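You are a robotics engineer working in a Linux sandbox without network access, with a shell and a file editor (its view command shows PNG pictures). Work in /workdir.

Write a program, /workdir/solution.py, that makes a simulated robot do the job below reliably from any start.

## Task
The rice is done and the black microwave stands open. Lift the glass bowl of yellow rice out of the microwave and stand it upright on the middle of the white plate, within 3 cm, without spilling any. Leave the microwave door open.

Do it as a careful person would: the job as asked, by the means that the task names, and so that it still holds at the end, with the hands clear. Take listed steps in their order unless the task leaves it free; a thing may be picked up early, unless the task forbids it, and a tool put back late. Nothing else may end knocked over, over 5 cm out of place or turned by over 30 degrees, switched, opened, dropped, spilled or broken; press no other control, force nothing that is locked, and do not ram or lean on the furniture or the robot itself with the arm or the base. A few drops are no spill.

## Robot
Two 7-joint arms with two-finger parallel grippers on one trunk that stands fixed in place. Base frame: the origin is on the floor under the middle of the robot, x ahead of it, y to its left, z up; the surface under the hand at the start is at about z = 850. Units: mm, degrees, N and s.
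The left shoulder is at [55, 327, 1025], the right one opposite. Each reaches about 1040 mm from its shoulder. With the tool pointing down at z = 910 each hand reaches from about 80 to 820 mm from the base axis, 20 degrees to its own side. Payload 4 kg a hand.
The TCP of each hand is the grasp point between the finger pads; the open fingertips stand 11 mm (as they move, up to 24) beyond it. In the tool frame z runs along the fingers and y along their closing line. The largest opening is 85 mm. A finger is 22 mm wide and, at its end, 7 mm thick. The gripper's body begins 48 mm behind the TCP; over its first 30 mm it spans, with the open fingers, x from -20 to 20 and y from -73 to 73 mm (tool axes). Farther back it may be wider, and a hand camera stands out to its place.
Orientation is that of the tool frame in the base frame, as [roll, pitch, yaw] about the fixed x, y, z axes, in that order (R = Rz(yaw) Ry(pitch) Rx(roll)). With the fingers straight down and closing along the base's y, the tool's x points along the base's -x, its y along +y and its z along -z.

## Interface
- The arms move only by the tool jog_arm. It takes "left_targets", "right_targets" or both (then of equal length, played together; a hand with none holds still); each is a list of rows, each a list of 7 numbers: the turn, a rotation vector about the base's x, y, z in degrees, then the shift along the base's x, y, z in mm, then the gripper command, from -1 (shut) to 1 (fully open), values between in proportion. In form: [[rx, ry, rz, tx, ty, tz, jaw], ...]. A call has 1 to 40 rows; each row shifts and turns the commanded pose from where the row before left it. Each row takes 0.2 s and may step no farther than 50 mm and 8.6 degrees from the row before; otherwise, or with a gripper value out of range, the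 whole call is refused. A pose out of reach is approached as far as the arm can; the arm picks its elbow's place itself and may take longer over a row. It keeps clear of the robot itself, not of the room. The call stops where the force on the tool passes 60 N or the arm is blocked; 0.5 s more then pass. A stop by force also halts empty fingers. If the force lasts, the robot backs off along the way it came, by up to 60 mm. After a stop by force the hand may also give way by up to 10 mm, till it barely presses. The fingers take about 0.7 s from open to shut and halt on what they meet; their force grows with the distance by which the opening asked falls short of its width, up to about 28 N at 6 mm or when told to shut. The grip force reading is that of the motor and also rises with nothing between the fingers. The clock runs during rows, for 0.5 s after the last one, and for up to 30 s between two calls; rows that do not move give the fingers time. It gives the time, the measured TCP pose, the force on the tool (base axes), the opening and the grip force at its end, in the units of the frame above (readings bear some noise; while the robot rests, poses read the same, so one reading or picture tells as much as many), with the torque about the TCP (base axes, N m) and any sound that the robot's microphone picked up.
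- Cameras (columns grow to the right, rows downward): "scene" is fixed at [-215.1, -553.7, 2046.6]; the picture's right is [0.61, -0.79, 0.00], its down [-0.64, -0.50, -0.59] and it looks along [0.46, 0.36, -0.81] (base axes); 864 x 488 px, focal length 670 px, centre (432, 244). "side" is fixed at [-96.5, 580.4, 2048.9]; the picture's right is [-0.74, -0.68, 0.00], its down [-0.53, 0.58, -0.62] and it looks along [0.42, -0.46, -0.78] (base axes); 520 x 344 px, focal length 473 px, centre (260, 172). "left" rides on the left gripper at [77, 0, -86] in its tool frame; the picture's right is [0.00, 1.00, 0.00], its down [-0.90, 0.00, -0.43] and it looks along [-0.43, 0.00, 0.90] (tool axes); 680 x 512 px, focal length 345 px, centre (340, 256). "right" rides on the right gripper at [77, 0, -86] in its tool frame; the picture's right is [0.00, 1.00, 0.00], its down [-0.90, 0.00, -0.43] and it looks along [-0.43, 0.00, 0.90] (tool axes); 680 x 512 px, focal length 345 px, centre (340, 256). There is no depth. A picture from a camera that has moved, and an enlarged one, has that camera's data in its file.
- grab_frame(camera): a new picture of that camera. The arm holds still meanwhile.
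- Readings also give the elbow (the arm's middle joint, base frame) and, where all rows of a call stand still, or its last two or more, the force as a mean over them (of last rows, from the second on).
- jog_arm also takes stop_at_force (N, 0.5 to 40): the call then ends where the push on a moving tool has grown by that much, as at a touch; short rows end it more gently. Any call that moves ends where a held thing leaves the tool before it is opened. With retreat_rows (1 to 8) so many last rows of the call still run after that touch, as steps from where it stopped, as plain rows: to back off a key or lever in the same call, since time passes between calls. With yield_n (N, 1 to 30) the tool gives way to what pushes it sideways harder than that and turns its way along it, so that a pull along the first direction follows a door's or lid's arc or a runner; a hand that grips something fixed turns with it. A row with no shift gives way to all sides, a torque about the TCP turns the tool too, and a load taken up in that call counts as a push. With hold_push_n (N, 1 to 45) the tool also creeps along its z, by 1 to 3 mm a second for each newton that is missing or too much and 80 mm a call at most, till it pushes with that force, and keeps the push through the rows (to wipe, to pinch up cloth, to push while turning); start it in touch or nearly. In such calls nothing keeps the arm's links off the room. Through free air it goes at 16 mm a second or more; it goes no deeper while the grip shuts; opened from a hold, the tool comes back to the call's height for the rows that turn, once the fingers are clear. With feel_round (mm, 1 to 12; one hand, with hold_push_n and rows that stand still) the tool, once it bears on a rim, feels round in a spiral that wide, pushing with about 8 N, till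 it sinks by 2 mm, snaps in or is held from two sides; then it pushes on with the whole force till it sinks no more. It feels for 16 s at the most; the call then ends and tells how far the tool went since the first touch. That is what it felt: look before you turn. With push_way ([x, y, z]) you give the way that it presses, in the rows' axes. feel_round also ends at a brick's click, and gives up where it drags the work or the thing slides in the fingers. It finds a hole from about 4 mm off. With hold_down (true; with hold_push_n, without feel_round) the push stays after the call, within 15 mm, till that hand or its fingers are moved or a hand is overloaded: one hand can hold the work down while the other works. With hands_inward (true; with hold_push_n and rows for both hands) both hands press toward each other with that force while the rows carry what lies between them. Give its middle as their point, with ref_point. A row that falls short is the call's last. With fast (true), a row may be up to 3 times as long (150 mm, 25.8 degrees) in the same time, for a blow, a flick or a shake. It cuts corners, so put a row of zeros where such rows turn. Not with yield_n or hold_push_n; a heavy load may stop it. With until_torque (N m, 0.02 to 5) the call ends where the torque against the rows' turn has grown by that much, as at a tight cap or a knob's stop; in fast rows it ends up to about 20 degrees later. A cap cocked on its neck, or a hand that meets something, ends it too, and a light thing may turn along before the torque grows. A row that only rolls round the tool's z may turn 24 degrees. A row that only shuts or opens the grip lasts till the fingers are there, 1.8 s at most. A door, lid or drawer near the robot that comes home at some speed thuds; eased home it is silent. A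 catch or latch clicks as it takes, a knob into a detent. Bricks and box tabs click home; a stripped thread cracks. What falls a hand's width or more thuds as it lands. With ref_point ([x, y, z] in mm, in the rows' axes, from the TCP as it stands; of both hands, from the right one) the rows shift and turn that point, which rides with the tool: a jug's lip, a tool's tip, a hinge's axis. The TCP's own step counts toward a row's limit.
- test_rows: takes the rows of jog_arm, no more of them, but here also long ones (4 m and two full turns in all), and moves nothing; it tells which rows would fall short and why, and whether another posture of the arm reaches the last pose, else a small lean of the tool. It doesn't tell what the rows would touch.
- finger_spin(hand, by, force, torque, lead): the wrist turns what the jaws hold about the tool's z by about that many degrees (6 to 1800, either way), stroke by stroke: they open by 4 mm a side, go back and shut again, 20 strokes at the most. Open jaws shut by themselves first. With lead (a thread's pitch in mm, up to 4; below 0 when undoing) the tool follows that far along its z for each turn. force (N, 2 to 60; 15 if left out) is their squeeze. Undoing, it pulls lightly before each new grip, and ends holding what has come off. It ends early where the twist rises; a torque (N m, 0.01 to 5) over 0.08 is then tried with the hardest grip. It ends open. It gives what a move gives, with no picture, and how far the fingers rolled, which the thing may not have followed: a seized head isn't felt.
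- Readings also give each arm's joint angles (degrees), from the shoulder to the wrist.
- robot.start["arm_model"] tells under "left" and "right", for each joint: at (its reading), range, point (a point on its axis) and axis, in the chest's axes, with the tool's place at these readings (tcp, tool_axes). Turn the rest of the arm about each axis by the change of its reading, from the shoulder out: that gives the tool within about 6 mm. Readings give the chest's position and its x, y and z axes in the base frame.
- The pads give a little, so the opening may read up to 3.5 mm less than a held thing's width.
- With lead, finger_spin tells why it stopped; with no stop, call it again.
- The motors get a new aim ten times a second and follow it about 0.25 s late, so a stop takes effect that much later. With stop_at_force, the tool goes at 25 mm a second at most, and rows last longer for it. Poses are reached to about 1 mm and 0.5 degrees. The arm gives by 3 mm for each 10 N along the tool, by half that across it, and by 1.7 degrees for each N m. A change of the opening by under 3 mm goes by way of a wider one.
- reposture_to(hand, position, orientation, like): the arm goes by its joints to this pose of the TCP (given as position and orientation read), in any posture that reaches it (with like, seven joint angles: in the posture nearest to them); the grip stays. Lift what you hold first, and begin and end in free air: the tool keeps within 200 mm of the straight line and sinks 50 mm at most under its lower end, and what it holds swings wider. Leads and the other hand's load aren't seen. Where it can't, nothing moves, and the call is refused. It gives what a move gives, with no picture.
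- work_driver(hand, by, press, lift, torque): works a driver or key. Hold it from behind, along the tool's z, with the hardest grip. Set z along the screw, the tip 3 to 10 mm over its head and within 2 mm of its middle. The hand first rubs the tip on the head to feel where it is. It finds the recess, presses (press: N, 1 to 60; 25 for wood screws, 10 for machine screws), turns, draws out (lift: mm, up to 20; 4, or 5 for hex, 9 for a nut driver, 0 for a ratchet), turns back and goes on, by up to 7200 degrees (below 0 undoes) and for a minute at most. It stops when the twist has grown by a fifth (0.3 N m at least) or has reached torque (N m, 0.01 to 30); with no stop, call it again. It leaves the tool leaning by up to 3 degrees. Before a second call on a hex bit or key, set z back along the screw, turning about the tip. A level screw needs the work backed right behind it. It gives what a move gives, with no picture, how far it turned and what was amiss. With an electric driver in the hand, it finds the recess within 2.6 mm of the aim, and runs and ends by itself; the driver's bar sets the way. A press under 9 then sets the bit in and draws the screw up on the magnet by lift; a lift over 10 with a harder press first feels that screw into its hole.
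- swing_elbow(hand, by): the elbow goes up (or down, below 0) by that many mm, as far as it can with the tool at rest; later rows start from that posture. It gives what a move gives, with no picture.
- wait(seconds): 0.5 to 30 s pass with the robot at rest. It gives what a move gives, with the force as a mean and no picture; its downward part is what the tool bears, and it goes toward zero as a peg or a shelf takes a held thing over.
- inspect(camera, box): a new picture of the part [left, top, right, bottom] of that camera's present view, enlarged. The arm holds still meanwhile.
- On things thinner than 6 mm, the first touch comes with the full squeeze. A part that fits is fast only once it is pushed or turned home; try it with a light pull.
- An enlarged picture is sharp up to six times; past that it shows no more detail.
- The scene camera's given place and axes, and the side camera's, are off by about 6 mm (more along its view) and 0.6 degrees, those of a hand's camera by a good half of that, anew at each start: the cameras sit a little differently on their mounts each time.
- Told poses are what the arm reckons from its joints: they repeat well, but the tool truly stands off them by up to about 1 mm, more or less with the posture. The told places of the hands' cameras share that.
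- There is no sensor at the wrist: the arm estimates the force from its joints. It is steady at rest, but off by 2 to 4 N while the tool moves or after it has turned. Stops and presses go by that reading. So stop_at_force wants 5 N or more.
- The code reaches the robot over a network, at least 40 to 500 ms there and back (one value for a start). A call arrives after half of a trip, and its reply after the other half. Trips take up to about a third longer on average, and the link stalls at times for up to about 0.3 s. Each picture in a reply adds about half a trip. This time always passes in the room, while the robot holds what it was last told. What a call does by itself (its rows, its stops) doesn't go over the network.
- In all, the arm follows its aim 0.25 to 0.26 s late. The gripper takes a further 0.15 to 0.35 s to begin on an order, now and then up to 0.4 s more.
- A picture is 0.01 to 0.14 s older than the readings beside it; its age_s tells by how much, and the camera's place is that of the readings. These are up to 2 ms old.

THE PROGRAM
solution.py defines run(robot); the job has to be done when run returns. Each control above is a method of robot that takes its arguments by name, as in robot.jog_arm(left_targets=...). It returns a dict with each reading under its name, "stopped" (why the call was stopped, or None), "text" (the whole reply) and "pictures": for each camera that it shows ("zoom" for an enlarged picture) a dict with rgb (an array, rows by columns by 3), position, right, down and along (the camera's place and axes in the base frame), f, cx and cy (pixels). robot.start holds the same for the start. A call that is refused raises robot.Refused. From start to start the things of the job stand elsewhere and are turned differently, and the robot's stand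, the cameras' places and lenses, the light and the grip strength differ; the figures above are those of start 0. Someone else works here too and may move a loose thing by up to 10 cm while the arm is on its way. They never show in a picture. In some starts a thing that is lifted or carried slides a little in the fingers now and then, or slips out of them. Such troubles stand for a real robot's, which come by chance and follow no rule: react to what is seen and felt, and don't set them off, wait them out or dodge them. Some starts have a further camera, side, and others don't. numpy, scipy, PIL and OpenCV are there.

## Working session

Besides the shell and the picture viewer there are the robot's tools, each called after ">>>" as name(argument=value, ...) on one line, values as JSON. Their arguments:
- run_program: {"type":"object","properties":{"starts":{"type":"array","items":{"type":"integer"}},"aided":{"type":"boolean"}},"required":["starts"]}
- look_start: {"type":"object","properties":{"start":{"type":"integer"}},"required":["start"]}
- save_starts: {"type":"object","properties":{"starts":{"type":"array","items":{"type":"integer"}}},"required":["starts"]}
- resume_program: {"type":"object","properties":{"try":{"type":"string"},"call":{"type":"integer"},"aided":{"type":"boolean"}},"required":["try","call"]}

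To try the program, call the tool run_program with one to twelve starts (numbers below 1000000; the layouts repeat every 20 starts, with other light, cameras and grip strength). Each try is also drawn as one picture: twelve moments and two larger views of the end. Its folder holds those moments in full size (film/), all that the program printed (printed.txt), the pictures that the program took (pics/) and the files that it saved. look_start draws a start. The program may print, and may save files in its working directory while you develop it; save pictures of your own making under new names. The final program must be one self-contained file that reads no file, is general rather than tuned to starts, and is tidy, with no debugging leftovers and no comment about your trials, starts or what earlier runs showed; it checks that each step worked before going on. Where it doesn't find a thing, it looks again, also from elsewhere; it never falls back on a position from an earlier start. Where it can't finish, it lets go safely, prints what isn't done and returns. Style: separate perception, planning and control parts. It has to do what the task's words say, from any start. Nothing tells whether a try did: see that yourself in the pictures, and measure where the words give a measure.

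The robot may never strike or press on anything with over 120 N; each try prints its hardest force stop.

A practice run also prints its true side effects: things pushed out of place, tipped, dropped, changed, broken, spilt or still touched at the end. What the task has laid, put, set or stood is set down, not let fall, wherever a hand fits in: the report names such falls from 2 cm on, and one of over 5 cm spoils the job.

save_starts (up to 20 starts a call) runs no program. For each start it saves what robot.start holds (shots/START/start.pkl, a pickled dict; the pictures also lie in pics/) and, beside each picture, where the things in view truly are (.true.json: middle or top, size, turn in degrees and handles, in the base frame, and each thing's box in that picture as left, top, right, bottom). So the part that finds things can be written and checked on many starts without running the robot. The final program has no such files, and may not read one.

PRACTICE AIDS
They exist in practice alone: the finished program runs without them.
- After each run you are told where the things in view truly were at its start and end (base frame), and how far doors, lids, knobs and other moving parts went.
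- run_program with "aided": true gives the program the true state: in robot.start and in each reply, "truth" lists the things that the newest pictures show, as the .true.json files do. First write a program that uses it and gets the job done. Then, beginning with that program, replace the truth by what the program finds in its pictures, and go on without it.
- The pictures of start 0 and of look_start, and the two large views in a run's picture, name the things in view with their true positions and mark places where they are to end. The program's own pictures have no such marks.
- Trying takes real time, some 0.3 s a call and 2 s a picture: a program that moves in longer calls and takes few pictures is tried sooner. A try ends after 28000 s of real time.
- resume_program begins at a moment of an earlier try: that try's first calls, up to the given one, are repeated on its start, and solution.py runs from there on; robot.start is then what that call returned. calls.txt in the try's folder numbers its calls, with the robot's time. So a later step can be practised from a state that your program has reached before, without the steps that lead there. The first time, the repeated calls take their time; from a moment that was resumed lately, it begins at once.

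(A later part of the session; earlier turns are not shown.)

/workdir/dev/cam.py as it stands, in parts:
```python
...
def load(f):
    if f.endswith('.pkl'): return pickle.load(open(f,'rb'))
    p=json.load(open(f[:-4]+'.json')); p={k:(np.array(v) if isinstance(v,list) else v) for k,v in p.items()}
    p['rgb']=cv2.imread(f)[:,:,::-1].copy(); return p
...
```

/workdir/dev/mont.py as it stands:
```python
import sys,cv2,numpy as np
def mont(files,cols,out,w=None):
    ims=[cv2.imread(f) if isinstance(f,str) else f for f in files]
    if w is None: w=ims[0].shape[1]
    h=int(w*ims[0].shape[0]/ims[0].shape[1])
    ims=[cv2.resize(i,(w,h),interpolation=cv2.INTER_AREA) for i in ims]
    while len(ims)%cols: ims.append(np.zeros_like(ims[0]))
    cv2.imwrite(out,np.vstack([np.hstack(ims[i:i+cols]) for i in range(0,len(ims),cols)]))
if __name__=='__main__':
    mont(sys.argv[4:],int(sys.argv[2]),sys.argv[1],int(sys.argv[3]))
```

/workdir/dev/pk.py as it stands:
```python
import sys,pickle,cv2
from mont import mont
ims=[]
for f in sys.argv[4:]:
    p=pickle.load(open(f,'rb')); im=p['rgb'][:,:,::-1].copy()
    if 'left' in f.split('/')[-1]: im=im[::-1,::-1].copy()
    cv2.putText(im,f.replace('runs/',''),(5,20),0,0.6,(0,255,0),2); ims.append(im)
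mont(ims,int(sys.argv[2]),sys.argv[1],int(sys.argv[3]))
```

>>> run_program(starts=[0,11,2,3], aided=true)

```text
start 0: the program ran to its end; ended at 85 s after 66 calls; force stops 0; side effects: none; picture: runs/008_start0/film.png
truly, at the start (base frame, mm): glass rice bowl middle [689.0, 293.0, 937.0], turned -90.0 degrees; side plate top [322.0, -385.0, 856.0], turned 87.0 degrees; mug middle [501.0, -487.0, 899.0], turned -90.0 degrees; microwave door middle [313.0, 518.0, 997.0], turned to 95.0 degrees (shut 0.0, open 100.0); counter mat middle [676.0, -344.0, 851.0], its own corners [[475.0, -43.0, 851.0], [477.0, -639.0, 851.0], [879.0, -642.0, 851.0], [877.0, -46.0, 851.0]], 100% lying open; side plate middle [322.0, -385.0, 860.0], turned 87.0 degrees; microwave low power button middle [495.0, 59.0, 1043.0], slid to -0.0 (shut 0.0, open 1.0); glass turntable middle [689.0, 293.0, 910.0], turned -90.0 degrees; turntable carrier middle [689.0, 293.0, 899.0], turned to -0.0 degrees (shut 0.0, open 90.0); microwave medium power button middle [495.0, 31.0, 1043.0], slid to -0.0 (shut 0.0, open 1.0); microwave high power button middle [495.0, 3.0, 1043.0], slid to -0.0 (shut 0.0, open 1.0); microwave middle [681.0, 244.0, 990.0], turned -90.0 degrees
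truly, at the end (base frame, mm): glass rice bowl middle [321.0, -384.0, 884.0], turned -151.0 degrees; side plate top [322.0, -385.0, 856.0], turned 87.0 degrees; side plate middle [322.0, -385.0, 860.0], turned 87.0 degrees; mug middle [501.0, -487.0, 899.0], turned -90.0 degrees; microwave high power button middle [495.0, 4.0, 1043.0], slid to -0.0 (shut 0.0, open 1.0); microwave 10 s button middle [495.0, 11.0, 994.0], slid to -0.0 (shut 0.0, open 1.0); microwave start button middle [495.0, 11.0, 961.0], slid to -0.0 (shut 0.0, open 1.0); microwave medium power button middle [495.0, 32.0, 1043.0], slid to -0.0 (shut 0.0, open 1.0); microwave 1 min button middle [495.0, 53.0, 994.0], slid to -0.0 (shut 0.0, open 1.0); microwave stop button middle [495.0, 53.0, 961.0], slid to -0.0 (shut 0.0, open 1.0); microwave low power button middle [495.0, 60.0, 1043.0], slid to -0.0 (shut 0.0, open 1.0); counter mat middle [676.0, -344.0, 851.0], its own corners [[475.0, -43.0, 851.0], [477.0, -639.0, 851.0], [879.0, -642.0, 851.0], [877.0, -46.0, 851.0]], 100% lying open
truly, parts that move: microwave door turns from 0 (shut) to 100 (open) degrees: 95 at the start, 95 to 95 on the way, 95 at the end; microwave low power button slides from 0 (shut) to 1 (open) mm: -0 at the start, -0 to -0 on the way, -0 at the end; turntable carrier turns from 0 (shut) to 90 (open) degrees: -0 at the start, -0 to -0 on the way, -0 at the end; microwave medium power button slides from 0 (shut) to 1 (open) mm: -0 at the start, -0 to -0 on the way, -0 at the end; microwave high power button slides from 0 (shut) to 1 (open) mm: -0 at the start, -0 to -0 on the way, -0 at the end; microwave 1 min button slides from 0 (shut) to 1 (open) mm: -0 at the start, -0 to -0 on the way, -0 at the end; microwave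 stop button slides from 0 (shut) to 1 (open) mm: -0 at the start, -0 to -0 on the way, -0 at the end; microwave 10 s button slides from 0 (shut) to 1 (open) mm: -0 at the start, -0 to -0 on the way, -0 at the end
959.0] tilt 1 [929.0, 988.0] intool [ 37.8 -47.2  32.1] plate [322.0, -385.0, 860.0]
exit2 left t=58.4 gap 5.8 gf 26.9 F [1.2, 0.0, -3.7] bowl [490.0, 201.0, 958.0] tilt 1 [929.0, 988.0] intool [ 38.5 -47.2  32.4] plate [322.0, -385.0, 860.0]
exit2 left t=60.0 gap 5.8 gf 26.8 F [1.9, 0.9, -2.5] bowl [453.0, 185.0, 959.0] tilt 1 [929.0, 988.0] intool [ 37.8 -47.2  32.7] plate [322.0, -385.0, 860.0]
exit right t=60.0 gap 5.8 gf 26.8 F [1.9, 0.9, -2.5] bowl [453.0, 185.0, 959.0] tilt 1 [929.0, 989.0] intool [ 37.8 -47.2  32.7] plate [322.0, -385.0, 860.0]
carry left t=63.3 gap 5.8 gf 26.1 F [1.8, 1.2, -0.4] bowl [388.0, 122.0, 894.0] tilt 1 [864.0, 924.0] intool [ 38.4 -46.7  32.3] plate [322.0, -385.0, 860.0]
carry left t=66.3 gap 4.0 gf 24.5 F [0.2, 0.6, 0.3] bowl [372.0, -23.0, 889.0] tilt 1 [860.0, 919.0] intool [ 43.  -46.6  34.7] plate [322.0, -385.0, 860.0]
carry left t=69.2 gap 4.0 gf 24.3 F [1.5, 2.6, -1.7] bowl [355.0, -165.0, 889.0] tilt 1 [860.0, 919.0] intool [ 42.9 -45.7  34.9] plate [322.0, -385.0, 860.0]
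carry left t=72.4 gap 4.0 gf 24.2 F [0.3, 2.4, -1.6] bowl [338.0, -304.0, 907.0] tilt 1 [877.0, 936.0] intool [ 42.  -46.   34.7] plate [322.0, -385.0, 860.0]
carry left t=74.6 gap 4.0 gf 24.8 F [2.5, 1.7, -3.1] bowl [326.0, -389.0, 909.0] tilt 1 [879.0, 938.0] intool [ 42.4 -46.3  35.2] plate [322.0, -385.0, 860.0]
over right t=74.6 gap 4.0 gf 24.8 F [2.5, 1.7, -3.1] bowl [326.0, -389.0, 909.0] tilt 1 [879.0, 938.0] intool [ 42.4 -46.3  35.2] plate [322.0, -385.0, 860.0]
down False stopped in row 17 (left hand): the force on the tool changed by as much as was asked; the commanded pose now lies on the row's line, as far along as the tool got [ -0.1   0.2 -25.4]
down left t=79.7 gap 4.0 gf 24.0 F [-1.1, -0.5, 0.5] bowl [321.0, -384.0, 884.0] tilt 0 [856.0, 913.0] intool [ 42.7 -46.2  33.8] plate [322.0, -385.0, 860.0]
open left t=81.8 gap 36.7 gf 0.1 F [-1.8, -0.8, 2.2] bowl [321.0, -384.0, 884.0] tilt 0 [856.0, 912.0] intool [ 42.7 -46.1  33.7] plate [322.0, -385.0, 860.0]
away left t=84.4 gap 36.7 gf 0.0 F [-0.6, -0.6, 0.4] bowl [321.0, -384.0, 884.0] tilt 0 [856.0, 912.0] intool [ 65.1 -37.1 138. ] plate [322.0, -385.0, 860.0]
away right t=84.4 gap 36.7 gf 0.0 F [-0.6, -0.6, 0.4] bowl [321.0, -384.0, 884.0] tilt 0 [856.0, 912.0] intool [ 65.1 -37.1 138. ] plate [322.0, -385.0, 860.0]
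away scene t=84.4 gap 36.7 gf 0.0 F [-0.6, -0.6, 0.4] bowl [321.0, -384.0, 884.0] tilt 0 [856.0, 912.0] intool [ 65.1 -37.1 138. ] plate [322.0, -385.0, 860.0]

start 11: the program ran to its end; ended at 124 s after 67 calls; force stops 0; side effects: none; picture: runs/008_start11/film.png
truly, at the start (base frame, mm): side plate top [614.0, -354.0, 856.0], turned 7.0 degrees; microwave high power button middle [695.0, -97.0, 1043.0], slid to -0.0 (shut 0.0, open 1.0); microwave door middle [513.0, 418.0, 997.0], turned to 95.0 degrees (shut 0.0, open 100.0); microwave medium power button middle [695.0, -69.0, 1043.0], slid to -0.0 (shut 0.0, open 1.0); side plate middle [614.0, -354.0, 860.0], turned 7.0 degrees; microwave 10 s button middle [695.0, -90.0, 994.0], slid to -0.0 (shut 0.0, open 1.0); microwave low power button middle [695.0, -41.0, 1043.0], slid to -0.0 (shut 0.0, open 1.0); microwave start button middle [695.0, -90.0, 961.0], slid to -0.0 (shut 0.0, open 1.0); microwave 1 min button middle [695.0, -48.0, 994.0], slid to -0.0 (shut 0.0, open 1.0); microwave stop button middle [695.0, -48.0, 961.0], slid to -0.0 (shut 0.0, open 1.0)
truly, at the end (base frame, mm): glass rice bowl middle [613.0, -356.0, 884.0], turned -118.0 degrees; side plate top [614.0, -354.0, 856.0], turned 7.0 degrees; side plate middle [614.0, -354.0, 860.0], turned 7.0 degrees; microwave high power button middle [695.0, -96.0, 1043.0], slid to -0.0 (shut 0.0, open 1.0); microwave 10 s button middle [695.0, -89.0, 994.0], slid to -0.0 (shut 0.0, open 1.0); microwave start button middle [695.0, -89.0, 961.0], slid to -0.0 (shut 0.0, open 1.0); microwave medium power button middle [695.0, -68.0, 1043.0], slid to -0.0 (shut 0.0, open 1.0); microwave 1 min button middle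 [695.0, -47.0, 994.0], slid to -0.0 (shut 0.0, open 1.0); microwave stop button middle [695.0, -47.0, 961.0], slid to -0.0 (shut 0.0, open 1.0); microwave low power button middle [695.0, -40.0, 1043.0], slid to -0.0 (shut 0.0, open 1.0); mug middle [701.0, -587.0, 899.0], turned -90.0 degrees; counter mat middle [876.0, -444.0, 851.0], its own corners [[675.0, -143.0, 851.0], [677.0, -739.0, 851.0], [1079.0, -742.0, 851.0], [1077.0, -146.0, 851.0]], 100% lying open; torn sachet corner middle [438.0, -135.0, 639.0], turned -86.0 degrees
truly, parts that move: microwave high power button slides from 0 (shut) to 1 (open) mm: -0 at the start, -0 to -0 on the way, -0 at the end; microwave door turns from 0 (shut) to 100 (open) degrees: 95 at the start, 95 to 95 on the way, 95 at the end; microwave medium power button slides from 0 (shut) to 1 (open) mm: -0 at the start, -0 to -0 on the way, -0 at the end; microwave 10 s button slides from 0 (shut) to 1 (open) mm: -0 at the start, -0 to -0 on the way, -0 at the end; microwave low power button slides from 0 (shut) to 1 (open) mm: -0 at the start, -0 to -0 on the way, -0 at the end; microwave start button slides from 0 (shut) to 1 (open) mm: -0 at the start, -0 to -0 on the way, -0 at the end; microwave 1 min button slides from 0 (shut) to 1 (open) mm: -0 at the start, -0 to -0 on the way, -0 at the end; microwave stop button slides from 0 (shut) to 1 (open) mm: -0 at the start, -0 to -0 on the way, -0 at the end
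27.0, 984.0] intool [ 40.7 -46.8  32.8] plate [614.0, -354.0, 860.0]
exit2 left t=89.8 gap 6.1 gf 26.3 F [1.3, -1.4, -3.1] bowl [750.0, 142.0, 955.0] tilt 0 [926.0, 984.0] intool [ 41.3 -45.6  32.8] plate [614.0, -354.0, 860.0]
exit2 left t=92.6 gap 6.1 gf 25.8 F [0.7, -0.1, -2.6] bowl [702.0, 125.0, 956.0] tilt 0 [927.0, 985.0] intool [ 41.2 -46.4  33.7] plate [614.0, -354.0, 860.0]
exit2 left t=95.0 gap 6.1 gf 25.7 F [-0.6, -0.4, -2.7] bowl [653.0, 107.0, 955.0] tilt 1 [926.0, 984.0] intool [ 41.2 -46.   32.6] plate [614.0, -354.0, 860.0]
exit right t=95.0 gap 6.1 gf 25.7 F [-0.6, -0.4, -2.7] bowl [653.0, 107.0, 955.0] tilt 1 [926.0, 983.0] intool [ 41.2 -46.   32.6] plate [614.0, -354.0, 860.0]
carry left t=99.5 gap 6.1 gf 26.1 F [0.3, 1.2, -2.4] bowl [592.0, 42.0, 891.0] tilt 1 [862.0, 920.0] intool [ 40.7 -45.9  33. ] plate [614.0, -354.0, 860.0]
carry left t=103.0 gap 6.1 gf 26.0 F [-0.2, -0.2, -2.6] bowl [595.0, -95.0, 892.0] tilt 0 [863.0, 920.0] intool [ 40.4 -46.3  33.3] plate [614.0, -354.0, 860.0]
carry left t=106.7 gap 4.9 gf 24.6 F [-0.7, 0.2, -1.9] bowl [608.0, -241.0, 903.0] tilt 2 [872.0, 933.0] intool [ 44.7 -45.4  39.5] plate [614.0, -354.0, 860.0]
carry left t=109.8 gap 4.9 gf 24.8 F [-0.8, 0.4, -2.7] bowl [623.0, -357.0, 903.0] tilt 2 [872.0, 934.0] intool [ 44.7 -45.1  40.4] plate [614.0, -354.0, 860.0]
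over right t=109.8 gap 4.9 gf 24.8 F [-0.8, 0.4, -2.7] bowl [623.0, -357.0, 903.0] tilt 2 [872.0, 934.0] intool [ 44.7 -45.1  40.4] plate [614.0, -354.0, 860.0]
down False stopped in row 15 (left hand): the force on the tool changed by as much as was asked; the commanded pose now lies on the row's line, as far along as the tool got [  0.5   0.1 -21.7]
down left t=116.0 gap 4.9 gf 24.3 F [-0.4, 0.5, -1.3] bowl [614.0, -356.0, 885.0] tilt 1 [855.0, 914.0] intool [ 42.7 -47.8  38.8] plate [614.0, -354.0, 860.0]
open left t=119.2 gap 36.8 gf 0.1 F [-0.8, 0.9, -2.1] bowl [613.0, -356.0, 884.0] tilt 0 [856.0, 912.0] intool [ 43.5 -47.8  39.7] plate [614.0, -354.0, 860.0]
away left t=122.4 gap 36.8 gf 0.1 F [0.6, 0.8, -1.2] bowl [613.0, -356.0, 884.0] tilt 0 [856.0, 912.0] intool [ 65.  -39.4 143.1] plate [614.0, -354.0, 860.0]
away right t=122.4 gap 36.8 gf 0.1 F [0.6, 0.8, -1.2] bowl [613.0, -356.0, 884.0] tilt 0 [856.0, 912.0] intool [ 65.  -39.4 143.1] plate [614.0, -354.0, 860.0]
away scene t=122.4 gap 36.8 gf 0.1 F [0.6, 0.8, -1.2] bowl [613.0, -356.0, 884.0] tilt 0 [856.0, 912.0] intool [ 65.  -39.4 143.1] plate [614.0, -354.0, 860.0]

start 2: the program ran to its end; ended at 86 s after 61 calls; force stops 0; side effects: none; picture: runs/008_start2/film.png
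truly, at the start (base frame, mm): glass rice bowl middle [739.0, 243.0, 937.0], turned -90.0 degrees; side plate top [370.0, -350.0, 856.0], turned 92.0 degrees; side plate middle [370.0, -350.0, 860.0], turned 92.0 degrees; microwave door middle [363.0, 468.0, 997.0], turned to 95.0 degrees (shut 0.0, open 100.0); mug middle [551.0, -537.0, 899.0], turned -90.0 degrees; glass turntable middle [739.0, 243.0, 910.0], turned -90.0 degrees; counter mat middle [726.0, -394.0, 851.0], its own corners [[525.0, -93.0, 851.0], [527.0, -689.0, 851.0], [929.0, -692.0, 851.0], [927.0, -96.0, 851.0]], 100% lying open; turntable carrier middle [739.0, 243.0, 899.0], turned to -0.0 degrees (shut 0.0, open 90.0); microwave middle [731.0, 194.0, 990.0], turned -90.0 degrees; microwave medium power button middle [545.0, -19.0, 1043.0], slid to -0.0 (shut 0.0, open 1.0); microwave low power button middle [545.0, 9.0, 1043.0], slid to -0.0 (shut 0.0, open 1.0); microwave 1 min button middle [545.0, 2.0, 994.0], slid to -0.0 (shut 0.0, open 1.0)
truly, at the end (base frame, mm): glass rice bowl middle [370.0, -351.0, 884.0], turned -137.0 degrees; side plate top [370.0, -350.0, 856.0], turned 92.0 degrees; side plate middle [370.0, -350.0, 860.0], turned 92.0 degrees; microwave 10 s button middle [545.0, -39.0, 994.0], slid to -0.0 (shut 0.0, open 1.0); microwave high power button middle [545.0, -46.0, 1043.0], slid to -0.0 (shut 0.0, open 1.0); microwave start button middle [545.0, -39.0, 961.0], slid to -0.0 (shut 0.0, open 1.0); mug middle [551.0, -537.0, 899.0], turned -90.0 degrees; microwave medium power button middle [545.0, -18.0, 1043.0], slid to -0.0 (shut 0.0, open 1.0); microwave 1 min button middle [545.0, 3.0, 994.0], slid to -0.0 (shut 0.0, open 1.0); microwave stop button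 middle [545.0, 3.0, 961.0], slid to -0.0 (shut 0.0, open 1.0); microwave low power button middle [545.0, 10.0, 1043.0], slid to -0.0 (shut 0.0, open 1.0)
truly, parts that move: microwave door turns from 0 (shut) to 100 (open) degrees: 95 at the start, 95 to 95 on the way, 95 at the end; turntable carrier turns from 0 (shut) to 90 (open) degrees: -0 at the start, -0 to -0 on the way, 0 at the end; microwave medium power button slides from 0 (shut) to 1 (open) mm: -0 at the start, -0 to -0 on the way, -0 at the end; microwave low power button slides from 0 (shut) to 1 (open) mm: -0 at the start, -0 to -0 on the way, -0 at the end; microwave 1 min button slides from 0 (shut) to 1 (open) mm: -0 at the start, -0 to -0 on the way, -0 at the end; microwave stop button slides from 0 (shut) to 1 (open) mm: -0 at the start, -0 to -0 on the way, -0 at the end; microwave high power button slides from 0 (shut) to 1 (open) mm: -0 at the start, -0 to -0 on the way, -0 at the end; microwave 10 s button slides from 0 (shut) to 1 (open) mm: -0 at the start, -0 to -0 on the way, -0 at the end
] tilt 1 [931.0, 989.0] intool [ 37.8 -47.   29.3] plate [370.0, -350.0, 860.0]
exit2 left t=60.2 gap 6.8 gf 24.9 F [1.3, -0.2, -0.8] bowl [599.0, 192.0, 960.0] tilt 1 [931.0, 989.0] intool [ 38.1 -45.8  29.6] plate [370.0, -350.0, 860.0]
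exit2 left t=62.0 gap 6.8 gf 25.3 F [0.8, -0.1, -2.7] bowl [549.0, 176.0, 959.0] tilt 1 [931.0, 988.0] intool [ 37.6 -45.7  29.3] plate [370.0, -350.0, 860.0]
exit2 left t=63.6 gap 6.8 gf 25.0 F [2.0, -0.2, -2.1] bowl [499.0, 157.0, 961.0] tilt 0 [932.0, 989.0] intool [ 37.2 -47.1  28.7] plate [370.0, -350.0, 860.0]
exit right t=63.6 gap 6.8 gf 25.0 F [2.0, -0.2, -2.1] bowl [499.0, 157.0, 960.0] tilt 0 [932.0, 989.0] intool [ 38.  -46.8  29.1] plate [370.0, -350.0, 860.0]
carry left t=67.1 gap 6.8 gf 24.3 F [1.7, 1.6, -1.4] bowl [432.0, 70.0, 897.0] tilt 0 [868.0, 926.0] intool [ 37.6 -46.5  28.5] plate [370.0, -350.0, 860.0]
carry left t=69.8 gap 6.8 gf 24.6 F [1.3, 0.6, -1.6] bowl [412.0, -73.0, 897.0] tilt 1 [868.0, 926.0] intool [ 37.5 -46.6  28.9] plate [370.0, -350.0, 860.0]
carry left t=72.8 gap 6.8 gf 24.4 F [1.0, 0.9, -2.4] bowl [393.0, -213.0, 915.0] tilt 0 [886.0, 943.0] intool [ 37.2 -46.7  29.4] plate [370.0, -350.0, 860.0]
carry left t=75.5 gap 6.8 gf 24.6 F [0.1, 2.0, -1.2] bowl [373.0, -351.0, 914.0] tilt 0 [885.0, 942.0] intool [ 37.6 -47.1  29.2] plate [370.0, -350.0, 860.0]
over right t=75.5 gap 6.8 gf 24.6 F [0.1, 2.0, -1.2] bowl [373.0, -351.0, 913.0] tilt 0 [885.0, 942.0] intool [ 38.4 -46.8  29.6] plate [370.0, -350.0, 860.0]
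down False stopped in row 18 (left hand): the force on the tool changed by as much as was asked; the commanded pose now lies on the row's line, as far along as the tool got [  0.4  -0.2 -29.8]
down left t=80.7 gap 6.8 gf 24.9 F [0.5, -0.1, -0.5] bowl [370.0, -350.0, 885.0] tilt 1 [855.0, 914.0] intool [ 37.2 -47.2  28.4] plate [370.0, -350.0, 860.0]
open left t=82.8 gap 36.7 gf 0.0 F [1.0, 0.5, -0.2] bowl [370.0, -351.0, 884.0] tilt 0 [856.0, 912.0] intool [ 38.1 -47.7  29.4] plate [370.0, -350.0, 860.0]
away left t=85.2 gap 36.7 gf 0.1 F [-0.2, -0.2, -1.6] bowl [370.0, -351.0, 884.0] tilt 0 [856.0, 912.0] intool [ 60.6 -39.8 133.7] plate [370.0, -350.0, 860.0]
away right t=85.2 gap 36.7 gf 0.1 F [-0.2, -0.2, -1.6] bowl [370.0, -351.0, 884.0] tilt 0 [856.0, 912.0] intool [ 60.6 -39.8 133.7] plate [370.0, -350.0, 860.0]
away scene t=85.2 gap 36.7 gf 0.1 F [-0.2, -0.2, -1.6] bowl [370.0, -351.0, 884.0] tilt 0 [856.0, 912.0] intool [ 60.6 -39.8 133.7] plate [370.0, -350.0, 860.0]

start 3: the program ran to its end; ended at 90 s after 56 calls; force stops 0; side effects: none; picture: runs/008_start3/film.png
truly, at the start (base frame, mm): glass rice bowl middle [889.0, 193.0, 937.0], turned -90.0 degrees; side plate top [522.0, -315.0, 856.0], turned 24.0 degrees; microwave door middle [513.0, 418.0, 997.0], turned to 95.0 degrees (shut 0.0, open 100.0); microwave low power button middle [695.0, -41.0, 1043.0], slid to -0.0 (shut 0.0, open 1.0); microwave medium power button middle [695.0, -69.0, 1043.0], slid to -0.0 (shut 0.0, open 1.0); microwave 1 min button middle [695.0, -48.0, 994.0], slid to -0.0 (shut 0.0, open 1.0); microwave high power button middle [695.0, -97.0, 1043.0], slid to -0.0 (shut 0.0, open 1.0); microwave stop button middle [695.0, -48.0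, 961.0], slid to -0.0 (shut 0.0, open 1.0); side plate middle [522.0, -315.0, 860.0], turned 24.0 degrees; microwave 10 s button middle [695.0, -90.0, 994.0], slid to -0.0 (shut 0.0, open 1.0); microwave start button middle [695.0, -90.0, 961.0], slid to -0.0 (shut 0.0, open 1.0)
truly, at the end (base frame, mm): glass rice bowl middle [522.0, -316.0, 884.0], turned -127.0 degrees; side plate top [522.0, -315.0, 856.0], turned 24.0 degrees; side plate middle [522.0, -315.0, 860.0], turned 24.0 degrees; microwave 10 s button middle [695.0, -90.0, 994.0], slid to -0.0 (shut 0.0, open 1.0); microwave start button middle [695.0, -90.0, 961.0], slid to -0.0 (shut 0.0, open 1.0); microwave high power button middle [695.0, -97.0, 1043.0], slid to -0.0 (shut 0.0, open 1.0); microwave medium power button middle [695.0, -69.0, 1043.0], slid to -0.0 (shut 0.0, open 1.0); microwave 1 min button middle [695.0, -48.0, 994.0], slid to -0.0 (shut 0.0, open 1.0); microwave stop button middle [695.0, -48.0, 961.0], slid to -0.0 (shut 0.0, open 1.0); microwave low power button middle [695.0, -41.0, 1043.0], slid to -0.0 (shut 0.0, open 1.0); mug middle [701.0, -587.0, 899.0], turned -90.0 degrees; torn sachet corner middle [438.0, -135.0, 639.0], turned -86.0 degrees
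truly, parts that move: microwave door turns from 0 (shut) to 100 (open) degrees: 95 at the start, 95 to 95 on the way, 95 at the end; microwave low power button slides from 0 (shut) to 1 (open) mm: -0 at the start, -0 to -0 on the way, -0 at the end; microwave medium power button slides from 0 (shut) to 1 (open) mm: -0 at the start, -0 to -0 on the way, -0 at the end; microwave 1 min button slides from 0 (shut) to 1 (open) mm: -0 at the start, -0 to -0 on the way, -0 at the end; microwave high power button slides from 0 (shut) to 1 (open) mm: -0 at the start, -0 to -0 on the way, -0 at the end; microwave stop button slides from 0 (shut) to 1 (open) mm: -0 at the start, -0 to -0 on the way, -0 at the end; microwave 10 s button slides from 0 (shut) to 1 (open) mm: -0 at the start, -0 to -0 on the way, -0 at the end; microwave start button slides from 0 (shut) to 1 (open) mm: -0 at the start, -0 to -0 on the way, -0 at the end
0] tilt 1 [932.0, 990.0] intool [ 37.7 -46.7  27.7] plate [522.0, -315.0, 860.0]
exit2 left t=59.3 gap 6.8 gf 24.7 F [0.4, 0.5, -0.9] bowl [748.0, 143.0, 961.0] tilt 1 [932.0, 990.0] intool [ 36.7 -46.2  28.3] plate [522.0, -315.0, 860.0]
exit2 left t=61.5 gap 6.8 gf 25.2 F [0.4, 0.3, -0.8] bowl [699.0, 125.0, 961.0] tilt 0 [933.0, 990.0] intool [ 37.1 -46.3  29. ] plate [522.0, -315.0, 860.0]
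exit2 left t=63.7 gap 6.8 gf 25.2 F [1.1, 0.5, -2.5] bowl [650.0, 107.0, 961.0] tilt 1 [932.0, 989.0] intool [ 36.9 -46.6  28.6] plate [522.0, -315.0, 860.0]
exit right t=63.7 gap 6.8 gf 25.2 F [1.1, 0.5, -2.5] bowl [650.0, 107.0, 961.0] tilt 0 [932.0, 989.0] intool [ 36.9 -46.6  28.6] plate [522.0, -315.0, 860.0]
carry left t=67.6 gap 6.8 gf 25.5 F [-0.6, 0.5, -0.4] bowl [584.0, 42.0, 897.0] tilt 0 [868.0, 925.0] intool [ 37.1 -46.   28.2] plate [522.0, -315.0, 860.0]
carry left t=70.8 gap 6.8 gf 24.7 F [0.4, 0.1, -0.7] bowl [561.0, -94.0, 897.0] tilt 1 [868.0, 926.0] intool [ 36.9 -46.1  28.2] plate [522.0, -315.0, 860.0]
carry left t=74.1 gap 6.8 gf 25.0 F [-0.8, 1.2, -0.5] bowl [539.0, -233.0, 915.0] tilt 1 [887.0, 944.0] intool [ 36.7 -46.5  28.7] plate [522.0, -315.0, 860.0]
carry left t=76.7 gap 6.8 gf 25.2 F [-2.1, 0.4, -0.8] bowl [525.0, -315.0, 915.0] tilt 0 [886.0, 943.0] intool [ 36.2 -46.4  28.9] plate [522.0, -315.0, 860.0]
over right t=76.7 gap 6.8 gf 25.2 F [-2.1, 0.4, -0.8] bowl [525.0, -315.0, 915.0] tilt 0 [887.0, 944.0] intool [ 36.2 -46.4  28.9] plate [522.0, -315.0, 860.0]
down False stopped in row 21 (left hand): the force on the tool changed by as much as was asked; the commanded pose now lies on the row's line, as far along as the tool got [  0.9   0.  -30.7]
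down left t=83.4 gap 6.8 gf 24.3 F [-1.4, -1.4, -0.5] bowl [522.0, -315.0, 885.0] tilt 1 [855.0, 914.0] intool [ 36.4 -46.5  28. ] plate [522.0, -315.0, 860.0]
open left t=85.9 gap 37.2 gf 0.0 F [-0.3, -0.5, 0.6] bowl [522.0, -316.0, 884.0] tilt 0 [856.0, 912.0] intool [ 37.  -47.   28.9] plate [522.0, -315.0, 860.0]
away left t=88.9 gap 37.2 gf 0.0 F [0.0, -1.7, -0.2] bowl [522.0, -316.0, 884.0] tilt 0 [856.0, 912.0] intool [ 58.1 -38.9 133.3] plate [522.0, -315.0, 860.0]
away right t=88.9 gap 37.2 gf 0.0 F [0.0, -1.7, -0.2] bowl [522.0, -316.0, 884.0] tilt 0 [856.0, 912.0] intool [ 58.1 -38.9 133.3] plate [522.0, -315.0, 860.0]
away scene t=88.9 gap 37.2 gf 0.0 F [0.0, -1.7, -0.2] bowl [522.0, -316.0, 884.0] tilt 0 [856.0, 912.0] intool [ 58.1 -38.9 133.3] plate [522.0, -315.0, 860.0]
```

```bash
cd /workdir; cat > dev/hist.py <<'E'
import sys,glob,pickle,numpy as np
from scipy.spatial.transform import Rotation as Rot
for d in sys.argv[1:]:
    out=[];btn=[]
    for f in sorted(glob.glob(d+'/*.pkl')):
        p=pickle.load(open(f,'rb')); r=p['reading']; T={t['name']:t for t in p['truth'] if 'centre' in t}; tag=f.split('/')[-1].split('_')[1]
        if 'microwave stop button' in T: btn.append((tag,T['microwave stop button']['centre'][1]))
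        if 'glass rice bowl' in T and f.endswith('left.pkl') and r['left_finger_gap']<12:
            R=Rot.from_euler('xyz',r['left_orientation'],True).as_matrix(); v=R.T@(np.array(T['glass rice bowl']['centre'])-r['left_position'])
            out.append(f"{tag}@{r['t']:.0f}:{r['left_finger_gap']}({v[0]:.0f},{v[2]:.0f})")
    print(d,' '.join(out)); print('   ',[b for i,b in enumerate(btn) if i==0 or b[1]!=btn[i-1][1]])
E
python3 dev/hist.py runs/008_*; python3 dev/pk.py dev/m1.png 3 600 runs/008_start11/{01,02,04}*.pkl runs/008_start11/*{app0,app1}*.pkl runs/008_start11/*exit_right.pkl runs/008_start11/*over_right.pkl runs/008_start11/*away_{right,left}.pkl
```

```text
runs/008_start0 shut@49:6.8(35,26) lift@50:6.5(37,28) exit0@52:6.5(37,29) exit1@54:6.5(38,28) exit2@55:5.8(38,32) exit2@57:5.8(38,32) exit2@58:5.8(38,32) exit2@60:5.8(38,33) carry@63:5.8(38,32) carry@66:4.0(43,35) carry@69:4.0(43,35) carry@72:4.0(42,35) carry@75:4.0(42,35) down@80:4.0(43,34)
    [('ready', 52.0), ('shut', 53.0)]
runs/008_start11 shut@79:6.4(35,28) lift@81:6.4(37,30) exit0@84:6.1(41,32) exit1@87:6.1(41,33) exit2@90:6.1(41,33) exit2@93:6.1(41,34) exit2@95:6.1(41,33) carry@100:6.1(41,33) carry@103:6.1(40,33) carry@107:4.9(45,40) carry@110:4.9(45,40) down@116:4.9(43,39)
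    [('ready', -48.0), ('shut', -47.0)]
runs/008_start2 shut@54:6.8(36,26) lift@55:6.5(38,29) exit0@57:6.5(37,29) exit1@58:6.5(38,29) exit2@60:6.8(38,30) exit2@62:6.8(38,29) exit2@64:6.8(37,29) carry@67:6.8(38,29) carry@70:6.8(38,29) carry@73:6.8(37,29) carry@76:6.8(38,29) down@81:6.8(37,28)
    [('ready', 2.0), ('shut', 3.0)]
runs/008_start3 shut@51:7.3(35,25) lift@53:6.8(37,28) exit0@55:6.8(37,28) exit1@57:6.8(38,28) exit2@59:6.8(37,28) exit2@62:6.8(37,29) exit2@64:6.8(37,29) carry@68:6.8(37,28) carry@71:6.8(37,28) carry@74:6.8(37,29) carry@77:6.8(36,29) down@83:6.8(36,28)
    [('ready', -48.0)]
```

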